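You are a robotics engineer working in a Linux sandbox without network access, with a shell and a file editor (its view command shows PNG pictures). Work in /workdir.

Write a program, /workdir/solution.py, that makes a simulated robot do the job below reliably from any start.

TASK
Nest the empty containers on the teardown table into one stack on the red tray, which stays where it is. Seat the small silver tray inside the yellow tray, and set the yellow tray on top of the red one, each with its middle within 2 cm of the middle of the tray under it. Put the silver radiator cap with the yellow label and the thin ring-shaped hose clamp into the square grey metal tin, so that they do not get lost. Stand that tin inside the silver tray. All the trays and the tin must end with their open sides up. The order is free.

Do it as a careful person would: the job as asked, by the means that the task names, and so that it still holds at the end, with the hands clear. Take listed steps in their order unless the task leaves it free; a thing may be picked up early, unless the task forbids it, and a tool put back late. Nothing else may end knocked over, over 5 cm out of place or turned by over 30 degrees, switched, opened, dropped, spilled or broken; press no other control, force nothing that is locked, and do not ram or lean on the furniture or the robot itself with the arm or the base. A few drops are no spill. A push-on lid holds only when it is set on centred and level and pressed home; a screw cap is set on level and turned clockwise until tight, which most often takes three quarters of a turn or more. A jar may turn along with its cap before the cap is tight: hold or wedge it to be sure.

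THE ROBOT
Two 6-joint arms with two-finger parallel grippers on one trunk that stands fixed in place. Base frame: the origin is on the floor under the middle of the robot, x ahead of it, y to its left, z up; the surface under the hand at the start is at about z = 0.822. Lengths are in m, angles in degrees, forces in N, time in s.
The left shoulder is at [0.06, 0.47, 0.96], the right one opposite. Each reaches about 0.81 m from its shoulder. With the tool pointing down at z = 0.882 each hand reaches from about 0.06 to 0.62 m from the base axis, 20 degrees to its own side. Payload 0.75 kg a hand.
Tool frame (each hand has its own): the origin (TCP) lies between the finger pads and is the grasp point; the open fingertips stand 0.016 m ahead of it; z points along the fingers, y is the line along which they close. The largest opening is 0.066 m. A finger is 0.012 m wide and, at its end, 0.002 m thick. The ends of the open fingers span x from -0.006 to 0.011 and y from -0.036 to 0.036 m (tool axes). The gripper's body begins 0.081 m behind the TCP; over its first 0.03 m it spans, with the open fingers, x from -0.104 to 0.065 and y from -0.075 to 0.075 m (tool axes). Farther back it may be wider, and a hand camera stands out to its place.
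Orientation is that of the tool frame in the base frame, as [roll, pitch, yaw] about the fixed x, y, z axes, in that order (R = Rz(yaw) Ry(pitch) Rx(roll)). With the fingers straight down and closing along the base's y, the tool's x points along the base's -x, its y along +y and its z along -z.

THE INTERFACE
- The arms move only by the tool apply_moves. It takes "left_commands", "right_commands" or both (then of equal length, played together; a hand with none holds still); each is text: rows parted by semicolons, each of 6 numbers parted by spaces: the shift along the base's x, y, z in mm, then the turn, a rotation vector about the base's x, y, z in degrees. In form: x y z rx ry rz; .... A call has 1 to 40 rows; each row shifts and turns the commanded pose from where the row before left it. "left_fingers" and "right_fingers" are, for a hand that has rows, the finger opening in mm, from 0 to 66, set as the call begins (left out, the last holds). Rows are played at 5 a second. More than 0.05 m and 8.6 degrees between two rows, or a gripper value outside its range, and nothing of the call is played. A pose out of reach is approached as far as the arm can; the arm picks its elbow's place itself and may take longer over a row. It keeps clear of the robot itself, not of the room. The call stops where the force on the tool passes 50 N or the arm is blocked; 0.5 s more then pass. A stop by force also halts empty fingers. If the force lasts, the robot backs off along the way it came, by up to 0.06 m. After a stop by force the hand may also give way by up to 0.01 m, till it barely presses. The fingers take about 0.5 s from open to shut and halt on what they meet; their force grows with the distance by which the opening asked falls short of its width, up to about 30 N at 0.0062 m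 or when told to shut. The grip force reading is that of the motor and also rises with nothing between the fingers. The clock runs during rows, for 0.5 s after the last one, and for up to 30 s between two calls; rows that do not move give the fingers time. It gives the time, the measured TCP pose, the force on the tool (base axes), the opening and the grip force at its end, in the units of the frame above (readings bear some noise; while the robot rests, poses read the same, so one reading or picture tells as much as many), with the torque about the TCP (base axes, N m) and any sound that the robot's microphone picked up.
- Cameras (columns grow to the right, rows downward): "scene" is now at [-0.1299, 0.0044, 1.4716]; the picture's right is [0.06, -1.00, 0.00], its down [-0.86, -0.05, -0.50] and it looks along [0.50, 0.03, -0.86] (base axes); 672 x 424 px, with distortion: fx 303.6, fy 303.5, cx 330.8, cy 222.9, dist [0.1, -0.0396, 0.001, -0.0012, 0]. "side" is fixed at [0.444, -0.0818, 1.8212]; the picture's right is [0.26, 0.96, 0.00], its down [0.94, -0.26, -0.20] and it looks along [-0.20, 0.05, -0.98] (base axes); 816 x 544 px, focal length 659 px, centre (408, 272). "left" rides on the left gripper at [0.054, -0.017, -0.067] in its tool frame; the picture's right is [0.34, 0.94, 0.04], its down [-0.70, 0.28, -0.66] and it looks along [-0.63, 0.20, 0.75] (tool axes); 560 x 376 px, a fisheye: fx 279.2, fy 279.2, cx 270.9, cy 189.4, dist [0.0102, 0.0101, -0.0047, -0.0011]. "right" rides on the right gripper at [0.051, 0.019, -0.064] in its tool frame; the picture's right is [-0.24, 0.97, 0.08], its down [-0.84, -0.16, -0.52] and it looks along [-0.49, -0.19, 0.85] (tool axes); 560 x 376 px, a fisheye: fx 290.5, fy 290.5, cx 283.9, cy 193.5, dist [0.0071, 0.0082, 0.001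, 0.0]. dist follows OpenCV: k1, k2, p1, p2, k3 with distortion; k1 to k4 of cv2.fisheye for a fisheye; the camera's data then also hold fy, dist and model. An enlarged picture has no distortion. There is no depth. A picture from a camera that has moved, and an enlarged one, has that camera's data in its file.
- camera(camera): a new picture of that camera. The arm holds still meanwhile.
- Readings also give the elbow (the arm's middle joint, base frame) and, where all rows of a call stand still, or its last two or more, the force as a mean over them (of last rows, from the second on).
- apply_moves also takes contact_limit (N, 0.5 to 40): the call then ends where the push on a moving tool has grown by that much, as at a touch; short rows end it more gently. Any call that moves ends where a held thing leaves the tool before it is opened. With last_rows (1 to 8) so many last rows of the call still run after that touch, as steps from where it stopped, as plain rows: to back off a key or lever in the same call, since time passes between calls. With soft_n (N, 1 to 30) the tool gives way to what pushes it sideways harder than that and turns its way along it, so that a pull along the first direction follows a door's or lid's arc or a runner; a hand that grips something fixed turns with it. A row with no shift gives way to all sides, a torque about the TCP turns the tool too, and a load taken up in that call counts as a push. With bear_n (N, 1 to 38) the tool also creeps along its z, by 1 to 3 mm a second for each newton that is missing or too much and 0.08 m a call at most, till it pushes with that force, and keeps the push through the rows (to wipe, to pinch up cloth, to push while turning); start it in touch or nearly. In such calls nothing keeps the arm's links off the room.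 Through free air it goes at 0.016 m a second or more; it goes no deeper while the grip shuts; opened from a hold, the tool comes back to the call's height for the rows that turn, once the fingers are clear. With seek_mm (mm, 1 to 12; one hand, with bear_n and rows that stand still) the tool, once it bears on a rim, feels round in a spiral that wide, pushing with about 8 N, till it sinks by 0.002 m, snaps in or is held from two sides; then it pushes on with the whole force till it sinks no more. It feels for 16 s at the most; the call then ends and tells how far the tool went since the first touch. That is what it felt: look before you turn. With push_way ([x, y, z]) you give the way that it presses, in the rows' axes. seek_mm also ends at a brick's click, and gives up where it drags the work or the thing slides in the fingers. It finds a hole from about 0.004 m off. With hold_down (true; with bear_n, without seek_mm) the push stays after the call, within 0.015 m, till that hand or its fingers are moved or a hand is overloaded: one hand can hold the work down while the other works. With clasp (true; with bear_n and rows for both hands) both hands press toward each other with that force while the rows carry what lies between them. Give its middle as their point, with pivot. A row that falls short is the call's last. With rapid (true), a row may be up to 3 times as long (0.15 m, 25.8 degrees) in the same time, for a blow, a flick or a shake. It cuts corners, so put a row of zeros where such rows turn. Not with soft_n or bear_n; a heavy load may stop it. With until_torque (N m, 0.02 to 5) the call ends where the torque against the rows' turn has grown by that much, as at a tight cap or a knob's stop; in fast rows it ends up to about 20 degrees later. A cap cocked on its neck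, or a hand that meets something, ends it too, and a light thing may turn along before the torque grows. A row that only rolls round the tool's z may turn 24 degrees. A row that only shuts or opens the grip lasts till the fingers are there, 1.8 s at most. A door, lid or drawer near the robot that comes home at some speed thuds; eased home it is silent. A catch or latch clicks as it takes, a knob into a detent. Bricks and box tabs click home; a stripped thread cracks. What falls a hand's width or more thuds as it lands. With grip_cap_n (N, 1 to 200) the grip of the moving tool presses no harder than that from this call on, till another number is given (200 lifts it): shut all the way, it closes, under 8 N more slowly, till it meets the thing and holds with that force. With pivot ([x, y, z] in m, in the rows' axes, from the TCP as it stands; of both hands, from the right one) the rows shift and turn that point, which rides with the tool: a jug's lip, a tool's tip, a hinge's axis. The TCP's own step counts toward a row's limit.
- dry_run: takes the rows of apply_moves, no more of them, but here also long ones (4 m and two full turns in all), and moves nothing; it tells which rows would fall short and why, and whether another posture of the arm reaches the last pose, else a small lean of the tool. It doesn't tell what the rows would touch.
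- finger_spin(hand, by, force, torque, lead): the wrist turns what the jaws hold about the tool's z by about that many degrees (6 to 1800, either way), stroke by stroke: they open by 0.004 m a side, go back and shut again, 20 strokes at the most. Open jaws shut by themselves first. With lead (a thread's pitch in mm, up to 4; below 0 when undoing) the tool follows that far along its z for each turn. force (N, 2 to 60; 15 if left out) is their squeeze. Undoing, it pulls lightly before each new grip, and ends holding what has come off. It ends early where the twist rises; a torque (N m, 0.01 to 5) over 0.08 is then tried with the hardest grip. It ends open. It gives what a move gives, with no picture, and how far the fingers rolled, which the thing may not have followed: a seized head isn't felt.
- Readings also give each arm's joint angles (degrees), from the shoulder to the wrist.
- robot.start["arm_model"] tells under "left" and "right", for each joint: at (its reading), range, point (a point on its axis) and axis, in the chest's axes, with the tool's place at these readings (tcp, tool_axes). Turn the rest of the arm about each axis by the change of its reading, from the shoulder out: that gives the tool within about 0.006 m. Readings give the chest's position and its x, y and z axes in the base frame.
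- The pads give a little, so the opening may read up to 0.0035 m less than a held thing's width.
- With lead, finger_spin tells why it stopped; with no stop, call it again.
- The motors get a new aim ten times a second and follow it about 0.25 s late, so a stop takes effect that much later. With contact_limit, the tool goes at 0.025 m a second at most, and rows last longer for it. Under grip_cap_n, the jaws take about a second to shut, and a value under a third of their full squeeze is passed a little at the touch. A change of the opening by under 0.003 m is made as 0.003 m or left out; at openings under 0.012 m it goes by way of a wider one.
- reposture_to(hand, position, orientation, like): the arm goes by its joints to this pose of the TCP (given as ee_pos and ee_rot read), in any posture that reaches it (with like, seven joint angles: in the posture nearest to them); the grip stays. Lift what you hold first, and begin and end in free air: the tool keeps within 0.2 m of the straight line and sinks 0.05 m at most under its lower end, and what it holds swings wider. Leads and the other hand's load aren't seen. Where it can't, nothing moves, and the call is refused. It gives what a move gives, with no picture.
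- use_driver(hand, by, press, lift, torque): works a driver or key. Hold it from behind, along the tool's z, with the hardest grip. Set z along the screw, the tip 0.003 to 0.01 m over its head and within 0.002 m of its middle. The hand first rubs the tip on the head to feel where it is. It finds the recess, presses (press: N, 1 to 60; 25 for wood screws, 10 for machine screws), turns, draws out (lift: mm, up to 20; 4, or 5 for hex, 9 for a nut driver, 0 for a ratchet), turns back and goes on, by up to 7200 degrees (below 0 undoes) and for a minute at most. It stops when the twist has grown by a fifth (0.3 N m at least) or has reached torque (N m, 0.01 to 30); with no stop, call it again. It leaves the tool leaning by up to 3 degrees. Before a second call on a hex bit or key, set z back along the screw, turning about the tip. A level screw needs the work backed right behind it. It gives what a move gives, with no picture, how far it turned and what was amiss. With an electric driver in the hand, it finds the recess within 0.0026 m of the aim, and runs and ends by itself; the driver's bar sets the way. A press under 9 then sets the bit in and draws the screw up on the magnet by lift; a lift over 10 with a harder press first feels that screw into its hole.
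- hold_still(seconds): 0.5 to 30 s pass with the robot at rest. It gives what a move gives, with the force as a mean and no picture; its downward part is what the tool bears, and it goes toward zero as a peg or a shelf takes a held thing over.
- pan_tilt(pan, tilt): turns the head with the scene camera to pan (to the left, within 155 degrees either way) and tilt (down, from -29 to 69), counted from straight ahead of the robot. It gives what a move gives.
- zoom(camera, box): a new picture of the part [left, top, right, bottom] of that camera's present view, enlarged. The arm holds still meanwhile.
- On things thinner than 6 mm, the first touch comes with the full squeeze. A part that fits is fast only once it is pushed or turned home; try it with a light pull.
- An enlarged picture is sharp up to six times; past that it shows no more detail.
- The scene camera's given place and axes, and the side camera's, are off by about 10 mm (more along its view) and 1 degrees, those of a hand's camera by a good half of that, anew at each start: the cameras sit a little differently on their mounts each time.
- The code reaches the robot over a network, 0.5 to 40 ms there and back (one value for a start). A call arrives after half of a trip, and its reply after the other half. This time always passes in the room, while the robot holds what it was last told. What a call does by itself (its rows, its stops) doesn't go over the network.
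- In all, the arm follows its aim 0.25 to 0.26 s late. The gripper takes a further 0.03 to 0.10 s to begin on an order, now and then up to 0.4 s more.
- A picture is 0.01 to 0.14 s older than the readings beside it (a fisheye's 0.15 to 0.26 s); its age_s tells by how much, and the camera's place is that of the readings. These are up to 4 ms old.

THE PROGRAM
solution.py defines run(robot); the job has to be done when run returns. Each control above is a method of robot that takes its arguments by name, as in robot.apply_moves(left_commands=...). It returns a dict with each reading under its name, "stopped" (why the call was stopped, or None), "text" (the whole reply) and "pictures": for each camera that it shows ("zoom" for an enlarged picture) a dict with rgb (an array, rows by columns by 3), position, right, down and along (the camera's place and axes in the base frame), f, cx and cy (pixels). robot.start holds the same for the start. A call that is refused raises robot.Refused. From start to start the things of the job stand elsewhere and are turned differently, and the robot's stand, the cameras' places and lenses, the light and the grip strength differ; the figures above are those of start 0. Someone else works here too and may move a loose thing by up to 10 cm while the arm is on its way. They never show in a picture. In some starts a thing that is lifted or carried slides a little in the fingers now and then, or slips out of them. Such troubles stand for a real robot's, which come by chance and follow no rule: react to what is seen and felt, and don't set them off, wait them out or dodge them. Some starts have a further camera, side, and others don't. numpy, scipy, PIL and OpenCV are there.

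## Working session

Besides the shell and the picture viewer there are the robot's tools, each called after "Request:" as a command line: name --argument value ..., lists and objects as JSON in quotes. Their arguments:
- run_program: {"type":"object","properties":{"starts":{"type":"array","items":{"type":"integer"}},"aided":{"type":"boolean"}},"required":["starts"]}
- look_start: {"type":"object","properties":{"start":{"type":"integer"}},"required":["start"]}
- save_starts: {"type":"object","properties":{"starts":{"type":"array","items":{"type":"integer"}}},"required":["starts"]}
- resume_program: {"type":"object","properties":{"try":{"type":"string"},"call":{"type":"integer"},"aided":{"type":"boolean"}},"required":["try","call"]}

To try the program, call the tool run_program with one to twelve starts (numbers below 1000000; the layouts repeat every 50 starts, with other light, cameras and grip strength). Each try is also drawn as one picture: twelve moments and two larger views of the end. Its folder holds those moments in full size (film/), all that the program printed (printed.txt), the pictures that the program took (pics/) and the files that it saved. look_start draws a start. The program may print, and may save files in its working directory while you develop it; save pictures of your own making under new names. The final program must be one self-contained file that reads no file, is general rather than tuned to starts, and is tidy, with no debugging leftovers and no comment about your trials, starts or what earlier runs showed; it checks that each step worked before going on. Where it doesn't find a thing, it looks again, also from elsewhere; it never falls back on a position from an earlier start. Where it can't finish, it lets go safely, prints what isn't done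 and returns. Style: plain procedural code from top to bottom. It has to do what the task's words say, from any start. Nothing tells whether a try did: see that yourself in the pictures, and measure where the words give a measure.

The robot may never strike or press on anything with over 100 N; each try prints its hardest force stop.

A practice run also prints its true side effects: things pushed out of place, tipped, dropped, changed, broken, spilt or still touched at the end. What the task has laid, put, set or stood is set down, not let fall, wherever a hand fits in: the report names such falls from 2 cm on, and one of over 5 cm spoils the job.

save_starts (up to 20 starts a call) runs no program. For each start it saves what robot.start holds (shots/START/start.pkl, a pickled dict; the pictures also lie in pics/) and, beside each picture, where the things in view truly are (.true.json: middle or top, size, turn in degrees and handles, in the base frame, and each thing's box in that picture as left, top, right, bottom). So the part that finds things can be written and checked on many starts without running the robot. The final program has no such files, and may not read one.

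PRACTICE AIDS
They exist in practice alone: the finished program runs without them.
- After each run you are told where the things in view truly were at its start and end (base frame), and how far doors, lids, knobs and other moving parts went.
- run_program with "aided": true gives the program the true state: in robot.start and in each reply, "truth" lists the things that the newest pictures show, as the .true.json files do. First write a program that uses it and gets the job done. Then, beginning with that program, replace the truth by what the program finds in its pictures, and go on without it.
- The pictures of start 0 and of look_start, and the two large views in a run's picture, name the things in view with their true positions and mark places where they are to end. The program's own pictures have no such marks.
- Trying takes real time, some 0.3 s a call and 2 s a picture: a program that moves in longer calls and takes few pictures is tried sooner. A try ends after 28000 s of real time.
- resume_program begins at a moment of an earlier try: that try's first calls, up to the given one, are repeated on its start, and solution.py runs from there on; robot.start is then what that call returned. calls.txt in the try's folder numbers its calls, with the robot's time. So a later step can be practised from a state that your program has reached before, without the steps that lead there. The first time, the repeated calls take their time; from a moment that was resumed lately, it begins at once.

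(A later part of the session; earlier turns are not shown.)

```bash
cd /workdir && ls && cat build.sh && cat src/a_geometry.py src/b_shapes.py src/c_vision.py
```

```text
a.txt
an_mv.py
an_mv2.py
b.txt
build.sh
dev.py
ed.py
errs.pkl
exp_base.py
exp_mv.py
geo.py
inj_parts.py
mont.py
pics
runs
shots
solution.py
src
src_old
src_v1
st.py
start0
summ.py
t1.py
t10.py
t11.py
t12.py
t13.py
t14.py
t15.py
t2.py
t3.py
t4.py
t5.py
t6.py
t7.py
t8.py
t8b.py
t9.pkl
t9.py
tr.sh
trace.py
v
cd /workdir; cat src/*.py > solution.py; [ "$1" = final ] || cat trace.py >> solution.py; [ -n "$1" -a -f "$1" ] && cat $1 >> solution.py; python3 -c "import solution" && wc -l solution.py
"""Puts the cap and the clamp into the tin and nests the trays and the tin on the red tray.

Things are found by fitting edge models to the pictures. Each one is moved by a planned grip and
steered by the cameras. After every move the robot looks again, and does next whatever is not yet
as it should be.
"""
from contextlib import suppress
from functools import cache
from itertools import product
from types import SimpleNamespace

import cv2
import numpy as np
from scipy.spatial.transform import Rotation

MM = 0.001
DEG = np.pi / 180
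inv = np.linalg.inv
norm = np.linalg.norm


# ---------------------------------------------------------------------------------------------
# Poses are 4 x 4 matrices; most helpers also take stacks of them. A step is a shift and a
# rotation vector in base axes, and a doubt is the covariance of a step.
# ---------------------------------------------------------------------------------------------

def frame(position=(0, 0, 0), turn=(0, 0, 0)):
    """The pose with this position and rotation vector."""
    position, turn = np.broadcast_arrays(np.asarray(position, float), np.asarray(turn, float))
    stack = position.shape[:-1]
    pose = np.tile(np.eye(4), stack + (1, 1))
    pose[..., :3, :3] = Rotation.from_rotvec(turn.reshape(-1, 3).copy()).as_matrix().reshape(stack + (3, 3))
    pose[..., :3, 3] = position
    return pose


def level(x, y, z, yaw):
    """An upright pose."""
    x, y, z, yaw = np.broadcast_arrays(x, y, z, yaw)
    return frame(np.stack([x, y, z], -1), np.stack([0 * yaw, 0 * yaw, yaw], -1))


def placed(pose, points):
    return points @ np.swapaxes(pose[..., :3, :3], -1, -2) + pose[..., None, :3, 3]


def raised(pose, height):
    return level(0, 0, height, 0) @ pose


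def yaw_of(pose):
    return np.arctan2(pose[..., 1, 0], pose[..., 0, 0])


def tilt_of(pose):
    return np.arccos(np.clip(pose[..., 2, 2], -1, 1))


def miss_of(pose, wanted):
    return norm((pose - wanted)[:3, 3])


def nudged(pose, step):
    """The pose shifted by step[:3] and turned about its own origin by step[3:]."""
    step = np.asarray(step, float)
    result = frame(turn=step[..., 3:]) @ pose
    result[..., :3, 3] = pose[..., :3, 3] + step[..., :3]
    return result


def step_between(first, second):
    """The step that nudges the first pose into the second."""
    turn = Rotation.from_matrix(second[:3, :3] @ first[:3, :3].T).as_rotvec()
    return np.r_[second[:3, 3] - first[:3, 3], turn]


def straight(first, second):
    """Poses along the straight way from the first pose to the second."""
    return nudged(first, np.linspace(0, 1, 9)[:, None] * step_between(first, second))


def spread(across, up, tilt, yaw):
    """A doubt, from standard deviations in millimetres and degrees."""
    return np.diag(np.square([across * MM, across * MM, up * MM, tilt * DEG, tilt * DEG, yaw * DEG]))


def lever(first, second):
    """Turns a small step of the first pose into that of a second pose which is fixed to it."""
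    result = np.eye(6)
    result[:3, 3:] = np.cross(second[:3, 3] - first[:3, 3], np.eye(3))
    return result


# ---------------------------------------------------------------------------------------------
# Shapes. A thing's origin is the middle of its foot. Its "blocks" (lowest and highest corner, in
# the frame "core") fill its body. Its "edges" are short pieces, each of six vectors: the middle,
# half of the run, the normals of the two faces that meet there, a way across the edge, and the
# mix of red, green and blue that grows along that way (all zero where any change counts). It
# looks the same again after a turn by its "period", and the fingertips take it at the height
# "tips". Shapes are drawn up in millimetres.
# ---------------------------------------------------------------------------------------------

UP = np.array([0.0, 0.0, 1.0])
ANY = np.zeros(3)
BRIGHT = np.ones(3) / 3
RED = np.array([0.5, -0.5, 0.0])
YELLOW = np.array([0.0, 0.6, -0.6])
WALL = 4 * MM


def edge(start, end, faces, way, mix, piece=9):
    count = max(1, round(norm(end - start) / piece))
    half = (end - start) / (2 * count)
    return [[(start + (2 * i + 1) * half) * MM, half * MM, *faces, way, mix] for i in range(count)]


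def rectangle(half_x, half_y, z):
    return np.array([[half_x, half_y, z], [-half_x, half_y, z], [-half_x, -half_y, z], [half_x, -half_y, z]])


def circle(radius, z):
    angle = np.arange(24) * 15 * DEG
    return np.stack([radius * np.cos(angle), radius * np.sin(angle), np.full(24, z)], 1)


def sides(loop):
    """Start, end and outward normal of each side of an anticlockwise loop."""
    return [(a, b, np.cross(b - a, UP) / norm(b - a)) for a, b in zip(loop, np.roll(loop, -1, 0))]


def brink(loop, flat, mix):
    """Edges between a flat face and its walls; they count only where they are in silhouette."""
    return [e for a, b, out in sides(loop) for e in edge(a, b, (flat, out), -flat - out, mix)]


def uprights(loop, height, mix, piece=9):
    walls = sides(loop)
    return [e for (a, _, out), (_, _, before) in zip(walls, walls[-1:] + walls)
            for e in edge(a, a + height * UP, (out, before), -out - before, mix, piece)]


def border(loop, mix, piece=9):
    """Edges round a patch that has more of the mix; they show from anywhere above."""
    return [e for a, b, out in sides(loop) for e in edge(a, b, (UP, -UP), -out, mix, piece)]


def make_shape(edges, blocks=(), size=(0, 0, 0), period=360, tips=0, metal=True):
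    return SimpleNamespace(edges=np.array(edges), blocks=np.reshape(blocks, (-1, 2, 3)) * MM, core=np.eye(4),
                           size=np.array(size) * MM, period=period * DEG, tips=tips * MM, metal=metal)


def container(length, width, height, tips, colour=ANY):
    """An open box: a coloured one shows by its outline, a metal one mainly by its shining rim."""
    x, y, wall = length / 2, width / 2, WALL / MM
    rounding, bevel = 0.25, 0.85
    foot = rectangle(x - rounding, y - rounding, rounding)
    if colour.any():
        edges = brink(rectangle(x - rounding, y - rounding, height - rounding), UP, colour)
    else:
        edges = border(rectangle(x - bevel, y - bevel, height - rounding), BRIGHT)
        edges += border(rectangle(x - wall + bevel, y - wall + bevel, height - rounding), -BRIGHT)
    edges += brink(foot, -UP, colour) + uprights(foot, height - 2 * rounding, colour)
    blocks = [[-x, -y, 0, x, y, wall],
              [-x, -y, 0, wall - x, y, height], [x - wall, -y, 0, x, y, height],
              [-x, -y, 0, x, wall - y, height], [-x, y - wall, 0, x, y, height]]
    return make_shape(edges, blocks, (length, width, height), 90 if length == width else 180, tips, not colour.any())


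def radiator_cap():
    """A disc with a label and two ears, standing on its plug."""
    edges = border(circle(19.9, 24.1), ANY) + border(rectangle(13, 6, 25.5), 2 * YELLOW, 4)
    edges += border(circle(21.3, 12.6), ANY) + uprights(circle(21.8, 13.5), 8, ANY, 3)
    edges += border(circle(13, 0), ANY) + uprights(circle(13, 1), 10, ANY, 3)
    edges += [e for e in border(rectangle(31.4, 7.4, 21.3), ANY, 4.5) if abs(e[0][0]) > 24 * MM]
    blocks = [[-32, -8, 17, 32, 8, 21], [-19, -10, 13, 19, 10, 24], [-10, -19, 13, 10, 19, 24],
              [-15, -15, 13, 15, 15, 24], [-10, -10, 0, 10, 10, 13]]
    return make_shape(edges, blocks, (66, 45, 26), 180, 14)


def hose_clamp():
    """A ring with a shining rim; its screw lies toward +x."""
    edges = border(circle(19.9, 12), BRIGHT) + border(circle(18.4, 12), -BRIGHT) + brink(circle(19.9, 0), -UP, ANY)
    edges += [e for e in border(rectangle(3, 12, 8.5) + [23.5, 2.5, 0], BRIGHT, 3) if e[0][0] > 21 * MM]
    return make_shape(edges, [20, -10, 2, 26, 14, 9], (40, 40, 12), 360, 3)


def ways_to_lie(shape, *ways):
    """The upright shape, and one for each other way: angles about x, y and z, and the fingertips' height."""
    shapes = [shape]
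    for *angles, tips in ways:
        core = frame(turn=Rotation.from_euler("XYZ", angles, degrees=True).as_rotvec())
        edges = shape.edges.copy()
        edges[:, :5] = edges[:, :5] @ core[:3, :3].T
        core[:3, 3] = *(-core[:2, 2] * shape.size[2] / 2), -edges[:, 0, 2].min()
        edges[:, 0] += core[:3, 3]
        shapes.append(SimpleNamespace(edges=edges, blocks=shape.blocks.copy(), core=core, period=2 * np.pi, tips=tips * MM,
                                      size=np.r_[shape.size[:2], edges[:, 0, 2].max()], metal=shape.metal))
    return shapes


WAYS = {
    "red tray": ways_to_lie(container(200, 140, 40, 14, RED)),
    "yellow tray": ways_to_lie(container(200, 140, 40, 14, YELLOW), (17, 0, 0, 0), (0, 13, 0, 0)),
    "silver tray": ways_to_lie(container(130, 100, 28, 10), (23, 0, 0, 0), (0, 19, 0, 0)),
    "tin": ways_to_lie(container(80, 80, 70, 50), (24, 0, 0, 0), (62, 0, 0, 0), (90, 0, 0, 0)),
    "cap": ways_to_lie(radiator_cap(), (180, 0, 0, 4), (56, 0, -28, 4), (56, 0, 0, 4), (56, 0, 28, 4)),
    "clamp": ways_to_lie(hose_clamp()),
}
SHAPES = {name: shapes[0] for name, shapes in WAYS.items()}
PARTS = ("cap", "clamp")
BASES = {"cap": "tin", "clamp": "tin", "yellow tray": "red tray", "silver tray": "yellow tray", "tin": "silver tray"}
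FINGERTIP = np.array([4.4, 0, 16]) * MM


def is_tipped(shape):
    return abs(shape.core[2, 2]) < 0.99


def outer_block(shape):
    return shape.size * [[[-0.5, -0.5, 0], [0.5, 0.5, 1]]]


def finger_section(opening, back):
    """Corners of the +y finger this far back from its tip, in the tool frame."""
    front, rear = 9.4 + 0.203 * back, -0.6 - 0.351 * back
    inner, outer = opening / 2 + 0.13 + 0.093 * back, opening / 2 + 1.72 + 0.423 * min(back, 55)
    if back > 50:
        front = 31
    return np.array([[x, y, 16 - back] for x, y in ((front, inner), (front, outer), (rear, outer), (rear, inner))])


def hand_blocks(opening):
    """Blocks that fill the gripper's body and its fingers, at an opening in millimetres."""
    blocks = [[[-104, -75, -250], [65, 75, -81]]]
    for back in range(0, 96, 8):
        corners = np.r_[finger_section(opening, back), finger_section(opening, back + 8)]
        blocks += [[side.min(0), side.max(0)] for side in (corners, corners * [1, -1, 1])]
    return np.array(blocks) * MM


@cache
def hand_balls(opening):
    """Middles and radii of balls that cover the fingers, the hand's camera and the body's underside."""
    balls = [[52, y, -66, 20] for y in (-18, 18)]
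    balls += [[x, y, -91, 14] for x, y in product(range(-96, 64, 17), range(-68, 69, 17))]
    for back, mirror in product(range(0, 96, 6), (1, -1)):
        corners = finger_section(opening, back) * [1, mirror, 1]
        balls += [[*point, 0] for point in (*corners, corners[1:3].mean(0))]
    return np.array(balls) * MM


def finger_shape(opening):
    """The outline of both fingers' ends."""
    edges = []
    for mirror in (1, -1):
        tip, root = (finger_section(opening, back) * [1, mirror, 1] for back in (0, 40))
        faces = mirror * np.cross(root - tip, np.roll(root, -1, 0) - root)
        faces /= norm(faces, axis=1, keepdims=True)
        for k in range(4):
            edges += edge(tip[k], root[k], (faces[k - 1], faces[k]), -faces[k - 1] - faces[k], -BRIGHT, 4.3)
            edges += edge(tip[k], tip[(k + 1) % 4], (UP, faces[k]), -UP - faces[k], -BRIGHT, 2)
    return make_shape(edges)


# ---------------------------------------------------------------------------------------------
# Pictures, and fitting shapes to them. A view's "stillness" is each pixel's distance from the
# nearest change since the survey: a thing that has moved is looked for only near changes.
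# A fit holds a shape (None where too little of it is in view), its pose, how well its edges
# match (0 to 1), how many of them support it, and the information that the picture gives about
# the pose (an inverse doubt).
# ---------------------------------------------------------------------------------------------

def make_view(picture):
    pose = frame(picture["position"])
    pose[:3, :3] = Rotation.from_matrix(np.transpose([picture[k] for k in ("right", "down", "along")])).as_matrix()
    image = cv2.GaussianBlur(picture["rgb"].astype(np.float32), (0, 0), 0.6)
    return SimpleNamespace(pose=pose, image=image, size=np.array(image.shape[1::-1]), maps={},
                           focal=np.array([picture["f"], picture.get("fy", picture["f"])]),
                           centre=np.array([picture["cx"], picture["cy"]]),
                           model=picture.get("model"), dist=picture.get("dist"),
                           stillness=np.zeros(image.shape[:2], np.float32))


def project(view, points):
    """The pixels at which points of the base frame show."""
    local = (points - view.pose[:3, 3]) @ view.pose[:3, :3]
    radius, depth = np.hypot(local[..., 0], local[..., 1]) + 1e-9, local[..., 2]
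    if view.model == "fisheye":
        angle = np.arctan2(radius, depth)
        scale = angle * np.polyval([*view.dist[::-1], 1], np.minimum(angle, 1.3) ** 2) / radius
    else:
        scale = 1 / np.maximum(depth, MM)
        if view.model == "radial":
            scale = scale * np.polyval([view.dist[1], view.dist[0], 1], (radius * scale) ** 2)
    return view.focal * local[..., :2] * scale[..., None] + view.centre


def in_picture(view, pixels):
    inside = ((pixels > 3) & (pixels < view.size - 4)).all(-1)
    if view.model == "fisheye":
        inside &= norm((pixels - view.centre) / view.focal, axis=-1) < 1.05
    return inside


def hidden(view, points, bodies):
    """Which points the bodies (pose, blocks, margin) hide from the camera."""
    result = np.zeros(len(points), bool)
    for pose, blocks, margin in bodies:
        start = placed(inv(pose), points)[:, None]
        way = (inv(pose) @ view.pose)[:3, 3] - start + 1e-12
        low, high = (blocks[:, 0] - margin - start) / way, (blocks[:, 1] + margin - start) / way
        enter, leave = np.minimum(low, high).max(-1), np.maximum(low, high).min(-1)
        result |= ((leave > np.maximum(enter, 0)) & (leave < 1)).any(1)
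    return result


def facing_edges(view, shape, pose):
    """The edges that would show if the thing were alone in the picture."""
    to_eye = (inv(pose) @ view.pose)[:3, 3] - shape.edges[:, 0]
    edges = shape.edges[(to_eye * shape.edges[:, 2]).sum(1) * (to_eye * shape.edges[:, 3]).sum(1) < 0]
    return edges[~hidden(view, placed(pose, edges[:, 0]), [(pose @ shape.core, shape.blocks, -0.8 * MM)])]


def visible_edges(view, shape, pose, bodies):
    edges = facing_edges(view, shape, pose)
    middles = placed(pose, edges[:, 0])
    return edges[~hidden(view, middles, bodies) & in_picture(view, project(view, middles))]


def drawn_edges(view, edges, pose):
    """Middle, half run and way across of each edge, in pixels."""
    middle = project(view, placed(pose, edges[:, 0]))
    run = project(view, placed(pose, edges[:, 0] + edges[:, 1])) - middle
    normal = run[:, ::-1] * [1, -1] / (norm(run, axis=1, keepdims=True) + 1e-9)
    way = project(view, placed(pose, edges[:, 0] + MM * edges[:, 4])) - middle
    return middle, run, np.where((way * normal).sum(1, keepdims=True) < 0, -normal, normal)


def sample(image, pixels):
    flat = pixels.reshape(len(pixels), -1, 2).astype(np.float32)
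    values = cv2.remap(image, flat, None, cv2.INTER_LINEAR, borderMode=cv2.BORDER_REPLICATE)
    return values.reshape(pixels.shape[:-1] + image.shape[2:])


def changes_across(view, edges, pose, reach):
    """Offsets and strengths (0 to 1) of the picture's sharp changes within reach pixels of each edge."""
    middle, run, normal = drawn_edges(view, edges, pose)
    across = np.arange(-reach - 1, reach + 1.1, 0.5)
    along = np.linspace(-0.85, 0.85, 7)[:, None] * run[:, None]
    pixels = (middle[:, None] + across[:, None] * normal[:, None])[:, :, None] + along[:, None]
    profile = sample(view.image, pixels).mean(2)
    slope = (profile[:, 2:] - profile[:, :-2]) / (profile.mean((1, 2), keepdims=True) + 20)
    mix = edges[:, None, 5]
    slope = np.where(mix.any(2), np.maximum((slope * mix).sum(2), 0), norm(slope, axis=2) / 3 ** 0.5)
    before, here, after = slope[:, :-2], slope[:, 1:-1], slope[:, 2:]
    peak = (here > before) & (here >= after)
    offsets = across[2:-2] + 0.25 * peak * (after - before) / np.maximum(2 * here - before - after, 1e-9)
    faint = np.maximum(0.035, 0.3 * here.max(1, keepdims=True))
    return middle, normal, offsets, peak * here ** 2 / (here ** 2 + faint ** 2)


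def least_edges(shape):
    return 12 if shape.metal else 6


def no_fit(pose):
    return SimpleNamespace(shape=None, pose=pose, match=0.0, support=0.0, information=np.zeros((6, 6)))


def best_of(fits):
    return max(fits, key=lambda fit: fit.match, default=no_fit(np.eye(4)))


def refine(view, shape, pose, expected, doubt, bodies):
    """Draws the pose onto the nearest edges in the picture, held to the expected pose within the doubt."""
    for slack in (4, 2, 1, 0.7):
        edges = visible_edges(view, shape, pose, bodies)
        if len(edges) < least_edges(shape):
            return no_fit(expected)
        middle, normal, offsets, strength = changes_across(view, edges, pose, 3 * slack + 1)
        for _ in range(4):
            trials = nudged(pose, np.r_[np.zeros((1, 6)), 1e-5 * np.eye(6)])
            moved = ((project(view, placed(trials, edges[:, 0])) - middle) * normal).sum(-1)
            slopes = (moved[1:] - moved[0]).T / 1e-5
            misses = offsets - moved[0][:, None]
            pull = strength * np.exp(-0.5 * (misses / slack) ** 2)
            miss, weight = misses[np.arange(len(edges)), pull.argmax(1)], pull.max(1)
            information = slopes.T @ (weight[:, None] * slopes)
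            gradient = slopes.T @ (weight * miss) - inv(doubt) @ step_between(expected, pose)
            pose = nudged(pose, np.linalg.solve(information + inv(doubt), gradient))
    return SimpleNamespace(shape=shape, pose=pose, match=weight.mean(), support=weight.sum(), information=information)


def change_maps(view, mix, slack):
    """Nearness (0 to 255) to a sharp rise in the mix, one map for each of 16 directions."""
    if (mix, slack) in view.maps:
        return view.maps[mix, slack]
    if slack:
        disc = cv2.getStructuringElement(cv2.MORPH_ELLIPSE, (2 * slack + 1, 2 * slack + 1))
        maps = [cv2.GaussianBlur(cv2.dilate(sharp, disc), (0, 0), 0.6 * slack) for sharp in change_maps(view, mix, 0)]
    else:
        image = view.image @ np.float32(mix if any(mix) else BRIGHT)
        light = cv2.blur(view.image @ np.float32(BRIGHT), (9, 9)) + 20
        slope, angle = cv2.cartToPolar(*(cv2.Sobel(image, -1, *order) / (8 * light) for order in ((1, 0), (0, 1))))
        strength = 255 * slope ** 2 / (slope ** 2 + 0.05 ** 2)
        shares = np.cos(np.arange(256) * np.pi / 128 - np.arange(16)[:, None] * np.pi / 8).astype(np.float32)
        shares = (np.maximum(shares, 0) if any(mix) else shares) ** 6
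        direction = np.round(angle * 128 / np.pi).astype(int) % 256
        maps = [cv2.blur(np.uint8(strength * share[direction]), (3, 3)) for share in shares]
    view.maps[mix, slack] = np.array(maps)
    return view.maps[mix, slack]


def rough_match(view, edges, pose, pixels, slack):
    """How well the edges, turned much as at the pose, match at each set of pixels."""
    normal = drawn_edges(view, edges, pose)[2]
    direction = np.round(np.arctan2(normal[:, 1], normal[:, 0]) * 8 / np.pi).astype(int) % 16
    columns, rows = ((pixels[..., k] + 0.5).clip(0, view.size[k] - 1).astype(int) for k in (0, 1))
    total = 0
    for mix in set(map(tuple, edges[:, 5])):
        these = (edges[:, 5] == mix).all(1)
        total += change_maps(view, mix, slack)[direction[these], rows[:, these], columns[:, these]].sum(1)
    return total / (255 * len(edges))


def track(view, shape, expected, doubt, bodies=()):
    """The best fit of the shape within two or three standard deviations of the expected pose."""
    edges = visible_edges(view, shape, expected, bodies)
    if len(edges) < least_edges(shape):
        return no_fit(expected)
    random, root = np.random.default_rng(0), np.linalg.cholesky(doubt).T
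    steps = random.normal(size=(4000, 6))
    for slack, jitter in ((5, 0.25), (3, 0.1), (2, 0.04), (2, 0)):
        pixels = project(view, placed(nudged(expected, steps @ root), edges[:, 0]))
        merit = rough_match(view, edges, expected, pixels, slack) - 0.003 * (steps ** 2).sum(1)
        best = steps[np.argsort(-merit)[:100]]
        steps = np.repeat(best, 15, 0) + jitter * random.normal(size=(1500, 6))
    starts = [expected, *nudged(expected, best[:60:15] @ root)]
    return best_of([refine(view, shape, start, expected, doubt, bodies) for start in starts])


def fit_bias(view, shape, pose):
    """The doubt that is left in the best of fits: most of all in how far away a shining thing is."""
    ray = np.r_[(pose - view.pose)[:3, 3], 0, 0, 0]
    ray *= norm(ray) / 0.25
    return ((1.2 if shape.metal else 0.4) * MM / shape.size[0]) ** 2 * (np.outer(ray, ray) + spread(60, 60, 130, 60))


def vetted(view, fit, bodies):
    """Marks a fit down where little shows, where metal would be coloured, or where only parallel lines match."""
    if fit.shape:
        pixels = project(view, placed(fit.pose, fit.shape.edges[:, 0]))
        shown = len(visible_edges(view, fit.shape, fit.pose, bodies)) / (len(facing_edges(view, fit.shape, fit.pose)) + 1)
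        fit.match *= in_picture(view, pixels).mean() * min(1, 4 * shown)
        colours, strengths = sample(view.image, pixels), np.linalg.eigvalsh(fit.information[:3, :3]) + 1
        if is_tipped(fit.shape):
            fit.match *= min(1, 5 * strengths[1] / strengths[2]) * (tilt_of(fit.pose) < 20 * DEG)
        elif fit.shape.metal and np.median(colours.min(1) / (colours.max(1) + 1)) < 0.5:
            fit.match *= 0.5
    return fit


def grid(x_values, y_values):
    return np.array([[x, y, 0] for x, y in product(x_values, y_values)])


def search(view, shape, middle, reach, bodies=()):
    """The best fits of the shape, turned any way, that stand level with the middle and within reach of it."""
    pixel = norm(middle - view.pose[:3, 3]) / view.focal[0]
    count = int(np.ceil(reach / 0.05))
    tiles = np.linspace(-reach, reach, 2 * count + 1)[1::2]
    inside = np.arange(-reach / count, reach / count, 4 * pixel)
    shifts = grid(inside, inside)
    found = []
    for tile in middle + grid(tiles, tiles):
        pixels = project(view, tile + shifts)
        shown = in_picture(view, pixels) & (sample(view.stillness, pixels) * pixel < shape.size[1] / 2)
        if not shown.any():
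            continue
        offsets = pixels[shown] - project(view, tile)
        for pose in level(*tile, np.arange(0, shape.period, 12 * pixel / norm(shape.size[:2]))):
            edges = facing_edges(view, shape, pose)
            merit = rough_match(view, edges, pose, project(view, placed(pose, edges[:, 0])) + offsets[:, None], 3)
            found.append((merit.max(), frame(shifts[shown][merit.argmax()]) @ pose))
    starts = []
    for _, pose in sorted(found, key=lambda item: -item[0]):
        if len(starts) < 15 and sum(norm((pose - other)[:3, 3]) < 0.02 for other in starts) < 3:
            starts.append(pose)
    doubt = spread(15, 15, 10 if is_tipped(shape) else 1.5, 5)
    return [vetted(view, refine(view, shape, start, start, doubt, bodies), bodies) for start in starts]
```

```bash
cd /workdir && cat src/d_arm.py src/e_world.py
```

```text
# ---------------------------------------------------------------------------------------------
# The arms. Joint angles are the arm's heading, the upper arm's rise, the elbow's bend and the
# wrist's roll, pitch and spin. A hand truly stands off its readings by its "error", a step that
# the cameras keep up to date.
# ---------------------------------------------------------------------------------------------

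UPPER_ARM, FOREARM, HAND_LENGTH = 0.30594, 0.3, 0.2
WIDEST_OPENING = 66
DOWNWARD = frame(turn=(0, np.pi, 0))
REST_POSES = {"left": level(0.28, 0.52, 1.1, 0) @ DOWNWARD, "right": level(0.26, -0.58, 1.1, 0) @ DOWNWARD}


class Trouble(Exception):
    """A step did not go as planned."""


def heading_of(hand, points):
    return np.arctan2(points[..., 1] - hand.shoulder[1], points[..., 0] - hand.shoulder[0])


def joints_for(hand, poses):
    wrist = poses[..., :3, 3] - HAND_LENGTH * poses[..., :3, 2]
    heading, span = heading_of(hand, wrist), norm(wrist - hand.shoulder, axis=-1)
    rise = np.arcsin((wrist[..., 2] - hand.shoulder[2]) / span)
    bend = np.arccos(np.clip((span ** 2 - UPPER_ARM ** 2 - FOREARM ** 2) / (2 * UPPER_ARM * FOREARM), -1, 1))
    rise = rise + np.arctan2(FOREARM * np.sin(bend), UPPER_ARM + FOREARM * np.cos(bend))
    local = frame(turn=np.multiply.outer(rise - bend - np.pi / 2, [0, 1, 0])) @ level(0, 0, 0, -heading) @ poses
    roll, spin = np.arctan2(local[..., 1, 2], local[..., 0, 2]), np.arctan2(local[..., 2, 1], -local[..., 2, 0])
    return np.stack([heading, rise, bend, roll, tilt_of(local), spin], -1)


def poses_for(hand, joints):
    heading, rise, bend, roll, pitch, spin = joints.T
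    poses = level(*hand.shoulder, heading)
    for swing, length, twist in ((np.pi / 2 - rise, UPPER_ARM, 0), (bend, FOREARM, roll), (pitch, HAND_LENGTH, spin)):
        poses = poses @ frame(turn=np.outer(swing, [0, 1, 0])) @ level(0, 0, length, twist)
    return poses


def read_pose(readings, hand):
    turn = Rotation.from_euler("xyz", readings[hand.name + "_ee_rot"], degrees=True).as_rotvec()
    return frame(readings[hand.name + "_ee_pos"], turn)


def read_opening(readings, hand):
    return readings[hand.name + "_opening"] / MM


def error_at(hand, poses):
    """The hand's error at these poses: its turn swings round with the arm."""
    turn = level(0, 0, 0, heading_of(hand, poses[..., :3, 3]) - hand.error_heading)[..., :3, :3] @ hand.error[3:]
    return np.concatenate(np.broadcast_arrays(hand.error[:3], turn), -1)


def tool_pose(job, hand):
    reading = read_pose(job.readings, hand)
    return nudged(reading, error_at(hand, reading))


def load_pose(job, hand):
    return tool_pose(job, hand) @ inv(hand.grip)


def joints_to_reach(hand, poses):
    return joints_for(hand, nudged(poses, -error_at(hand, poses)))


def strain(hand, poses):
    """How near these tool poses take the arm to its limits: 0 is at ease, 1 at a limit."""
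    _, rise, bend, _, pitch, spin = np.moveaxis(joints_to_reach(hand, poses), -1, 0) / DEG
    return np.max([(20 - rise) / 10, (45 - bend) / 27, (bend - 130) / 20, (pitch - 105) / 18, (30 - pitch) / 15,
                   (abs(spin) - 100) / 65], 0).clip(0)


def within_reach(hand, pose):
    """The pose, with the hand leaning toward the shoulder no more than it has to."""
    axis = level(0, 0, 0, heading_of(hand, pose[:3, 3]))[:3, 1]
    poses = nudged(pose, np.outer(np.arange(0, 40, 0.25) * DEG, np.r_[0, 0, 0, -axis]))
    return poses[np.maximum(strain(hand, poses), 1).argmin()]


def play(job, hand, rows, opening=None):
    """Plays rows of steps and lets the hand come to rest."""
    rows = np.r_[np.reshape(rows, (-1, 6)), np.zeros((2, 6))] / [MM, MM, MM, DEG, DEG, DEG]
    fingers = {} if opening is None else {hand.name + "_fingers": round(min(float(opening), WIDEST_OPENING), 1)}
    for part in np.array_split(rows, len(rows) // 40 + 1):
        text = "; ".join(" ".join(f"{value:.3f}" for value in row) for row in part)
        try:
            job.readings.update(job.robot.apply_moves(**{hand.name + "_commands": text}, **fingers))
        except job.robot.Refused as refusal:
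            raise Trouble(f"a move of the {hand.name} arm was refused: {refusal}") from refusal
        if job.readings["stopped"]:
            hand.ways = np.zeros(6)
            raise Trouble(job.readings["stopped"])


def move(job, hand, poses, opening=None, pace=1.0):
    """Takes the tool smoothly through the poses, leading each joint by what its friction holds back."""
    start = read_pose(job.readings, hand)
    corners = np.array([joints_for(hand, start), *(joints_to_reach(hand, within_reach(hand, p)) for p in poses)])
    path = np.concatenate([np.linspace(first, second, 12) for first, second in zip(corners, corners[1:])])
    tools = poses_for(hand, path)
    steps = np.array([step_between(first, second) for first, second in zip(tools, tools[1:])])
    progress = np.r_[0, np.cumsum(np.maximum(norm(steps[:, :3], axis=1) / 0.02, norm(steps[:, 3:], axis=1) / (5 * DEG)))]
    moments = progress[-1] * (1 - np.cos(np.linspace(0, np.pi, int(1.6 * progress[-1] / pace) + 4))) / 2
    path = np.transpose([np.interp(moments, progress, joint) for joint in path.T])
    aims, anchor = [], path[0]
    for joints, tool in zip(path, poses_for(hand, path)):
        moving = abs(joints - anchor) > 0.06 * DEG
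        hand.ways, anchor = np.where(moving, np.sign(joints - anchor), hand.ways), np.where(moving, joints, anchor)
        arm_of_weight = norm((tool[:3, 3] - 0.7 * HAND_LENGTH * tool[:3, 2] - hand.shoulder)[:2])
        aims.append(joints + hand.ways * np.array([0.17, 2.25 * arm_of_weight, 0.25, 0.17, 0.23, 0.17]) * DEG)
    aims = poses_for(hand, np.array(aims))
    strangeness = min(1, norm(corners[-1] - corners[0]) / (60 * DEG))
    hand.doubt = (1 - strangeness) * hand.doubt + strangeness * spread(8, 8, 1.5, 2) * (1 + min(job.setbacks, 2))
    play(job, hand, [step_between(first, second) for first, second in zip(aims, aims[1:])], opening)


def move_straight(job, hand, pose, pace=0.5):
    move(job, hand, straight(tool_pose(job, hand), pose)[1:], pace=pace)


def overhead(job, pose):
    """The tool pose, raised to where the fingers clear all that stands on the table."""
    return raised(pose, max(job.table + 0.175 - pose[2, 3], 0))


# ---------------------------------------------------------------------------------------------
# The table as the scene camera shows it. job.poses holds the things whose place is known, and
# job.clutter how high other things may stand on each cell of a map (below zero off the table).
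# ---------------------------------------------------------------------------------------------

CELL = 2 * MM
MAP_X, MAP_Y = np.arange(0.15, 0.9, CELL), np.arange(-0.7, 0.7, CELL)
TABLE_GUESS = 0.822
WIDE, CLOSE = 2.6, 5.5
LIKELY, FOUND, SURE = 0.4, 0.5, 0.6


def aim_head(job, pan, tilt):
    job.robot.pan_tilt(pan=pan, tilt=tilt)
    job.scene = make_view(job.robot.camera(camera="scene")["pictures"]["scene"])


def zoom_on(job, point, factor):
    half = job.scene.size / (2 * factor)
    middle = np.clip(project(job.scene, placed(inv(job.levelling), point[None]))[0], half, job.scene.size - half)
    box = [int(value) for value in (*(middle - half), *(middle + half))]
    view = make_view(job.robot.zoom(camera="scene", box=box)["pictures"]["zoom"])
    view.pose = job.levelling @ view.pose
    return view


def overview(job):
    """Three views that cover the table, always of the same parts of the scene camera's picture."""
    views = [zoom_on(job, point, WIDE) for point in placed(job.levelling, grid([0.47], [0.3, -0.35, 0]) + TABLE_GUESS * UP)]
    for view, first in zip(views, job.first_views):
        same = abs(cv2.GaussianBlur(view.image - first.image, (0, 0), 2)).max(2) < 12
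        view.stillness = cv2.distanceTransform(np.uint8(same), cv2.DIST_L2, 3).clip(0, 1000)
    return views


def body_of(name, pose, margin=0.0):
    return pose @ SHAPES[name].core, SHAPES[name].blocks, margin


def screens(job, name):
    """The bodies that may hide this thing from a camera."""
    bodies = [body_of(other, pose) for other, pose in job.poses.items() if other != name]
    for hand in job.hands:
        bodies.append((tool_pose(job, hand), hand_blocks(read_opening(job.readings, hand)), 0))
        if hand.load not in (None, name):
            bodies.append(body_of(hand.load, load_pose(job, hand), MM))
    return bodies


def settled(job, name, view, pose):
    """The pose, made level and exact in height where a metal thing stands flat on a known face."""
    faces = [job.table]
    for other, under in job.poses.items():
        size = SHAPES[other].size
        if (abs((inv(under) @ pose)[:2, 3]) < size[:2] / 2).all():
            if SHAPES[name].size[0] < 0.9 * size[0]:
                faces.append(under[2, 3] + WALL)
            elif other == BASES.get(name):
                faces.append(under[2, 3] + size[2])
    nearest = min(faces, key=lambda height: abs(height - pose[2, 3]))
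    if not SHAPES[name].metal or tilt_of(pose) > 6 * DEG or abs(nearest - pose[2, 3]) > 0.025:
        return pose
    face, height = max(height for height in faces if height < nearest + 1.5 * WALL), SHAPES[name].size[2]
    eye = view.pose[:3, 3]
    ray = pose[:3, 3] + height * pose[:3, 2] - eye
    return level(*(eye + ray * (face + height - eye[2]) / ray[2] - height * UP), yaw_of(pose))


def note_place(job, name, view, fit):
    """A part is handled as it lies, while a container keeps its upright shape."""
    SHAPES[name] = fit.shape if name in PARTS else WAYS[name][0]
    job.poses[name] = settled(job, name, view, fit.pose @ fit.shape.core @ inv(SHAPES[name].core))


def close_fit(job, name, shape, guess):
    """A close view of the thing near the guessed pose, and the best fit in it; the guess is favoured."""
    bodies = screens(job, name)
    view = zoom_on(job, guess[:3, 3] + shape.size[2] / 2 * UP, CLOSE if shape.metal else 0.85 * CLOSE)
    near = best_of([vetted(view, track(view, shape, guess, doubt, bodies), bodies)
                    for doubt in (spread(3, 3, 1, 2), spread(12, 12, 5, 5))])
    other = best_of([fit for way in WAYS[name] for fit in search(view, way, guess[:3, 3], 0.02, bodies)])
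    view.maps.clear()
    better = other.match > near.match and (other.support > near.support or near.match <= FOUND)
    return view, other if better else near


def search_views(job, name, views, shapes, rises):
    """The best fit of these shapes at these heights over the table, each good guess checked in a close view."""
    bodies = screens(job, name)
    guesses = [fit for view, shape, rise in product(views, shapes, rises)
               for fit in search(view, shape, np.array([0.45, 0, job.table + rise]), 0.7, bodies) if fit.shape]
    checked = [(None, best_of([]))]
    while guesses and len(checked) < 6 and checked[-1][1].match < SURE:
        guess = best_of(guesses)
        checked.append(close_fit(job, name, guess.shape, guess.pose))
        guesses = [other for other in guesses if miss_of(other.pose, guess.pose) > 0.03]
    return max(checked, key=lambda pair: pair[1].match)


def search_table(job, name, views):
    """Looks for the thing upright on the table and then lying in any way, also on other things."""
    view, fit = search_views(job, name, views, WAYS[name][:1], [0])
    return (view, fit) if fit.match > FOUND else search_views(job, name, views, WAYS[name], [0, 0.04, 0.08])


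def locate(job, name):
    """Tells whether the scene camera finds the thing: first where it should be, then anywhere."""
    view, fit = close_fit(job, name, SHAPES[name], job.poses[name]) if name in job.poses else (None, best_of([]))
    if fit.match <= FOUND:
        view, fit = search_table(job, name, overview(job))
    if fit.match > FOUND:
        note_place(job, name, view, fit)
    return fit.match > FOUND


def morph(image, operation, radius):
    return cv2.morphologyEx(image, operation, cv2.getStructuringElement(cv2.MORPH_ELLIPSE, (2 * radius + 1,) * 2))


def map_clutter(job, views):
    """Maps what is neither bare table nor a known thing, and how high it can be at the most."""
    cells = (grid(MAP_X, MAP_Y) + job.table * UP).reshape(len(MAP_X), len(MAP_Y), 3)
    top = np.zeros(cells.shape, np.float32)
    for view in views:
        pixels = project(view, cells)
        top = np.where(in_picture(view, pixels)[..., None], sample(view.image, pixels), top)
    bodies = [(pose, outer_block(SHAPES[name]), 4 * MM) for name, pose in job.poses.items()]
    known = hidden(views[0], cells.reshape(-1, 3), bodies).reshape(cells.shape[:2])
    known = morph(np.uint8(known), cv2.MORPH_DILATE, 3) > 0
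    tone = np.log(morph(top, cv2.MORPH_CLOSE, 3) + 10)
    tone -= np.median(tone[(morph(np.uint8(known), cv2.MORPH_DILATE, 20) > 0) & ~known], 0)
    light = tone.mean(2)
    odd = (morph(light, cv2.MORPH_GRADIENT, 1) > 0.15) | (norm(tone - light[..., None], axis=2) > 0.16)
    odd = (odd | (light > 0.45) | (light < -0.6)) & ~known
    regions = cv2.connectedComponents(np.uint8((morph(np.uint8(odd), cv2.MORPH_CLOSE, 7) == 0) | known))[1]
    covered = morph(np.uint8(~np.isin(regions, regions[known])), cv2.MORPH_OPEN, 2) > 0
    ahead = abs(MAP_Y) < 0.35
    front_edge = np.polyval(np.polyfit(MAP_Y[ahead], MAP_X[covered.argmin(0)][ahead], 1), MAP_Y)
    job.clutter = np.zeros(known.shape)
    eye, column = views[0].pose[:3, 3], covered
    for height in np.arange(0, 0.14, 0.01):
        column = column & map_values(covered, eye + (cells - eye) / (1 - height / (eye[2] - job.table)))
        job.clutter += 0.01 * column
    job.clutter[cells[..., 0] < front_edge + 0.01] = -1


def map_values(values, points):
    rows = np.clip((points[..., 0] - MAP_X[0]) / CELL + 0.5, 0, len(MAP_X) - 1).astype(int)
    columns = np.clip((points[..., 1] - MAP_Y[0]) / CELL + 0.5, 0, len(MAP_Y) - 1).astype(int)
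    return values[rows, columns]


def survey(job):
    """Finds the things, and takes the table's plane and the things' exact sizes from their feet."""
    views = job.first_views = overview(job)
    for name in SHAPES:
        fit = search_table(job, name, views)[1]
        if fit.match > FOUND and (name in PARTS or not is_tipped(fit.shape)):
            SHAPES[name], job.poses[name] = fit.shape, fit.pose
    if len(job.poses) < 3:
        raise Trouble("the things are not in view")
    feet = np.array([pose[:3, 3] for pose in job.poses.values()])
    middle = feet.mean(0)
    x_slope, y_slope = np.linalg.lstsq(np.r_[(feet - middle)[:, :2], 0.15 * np.eye(2)],
                                       np.r_[(feet - middle)[:, 2], 0, 0], rcond=None)[0]
    job.table = middle[2]
    job.levelling = frame(middle, (-y_slope, x_slope, 0)) @ frame(-middle)
    for view in views:
        view.pose = job.levelling @ view.pose
    eye = views[0].pose[:3, 3]
    for name, foot in zip(job.poses, placed(job.levelling, feet)):
        scale = (job.table - eye[2]) / (foot[2] - eye[2])
        job.poses[name] = level(*(eye + scale * (foot - eye)), yaw_of(job.poses[name]))
        for shape in WAYS[name]:
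            for lengths in (shape.size, shape.blocks, shape.edges[:, :2], shape.core[:3, 3]):
                lengths *= scale
    map_clutter(job, views)
```

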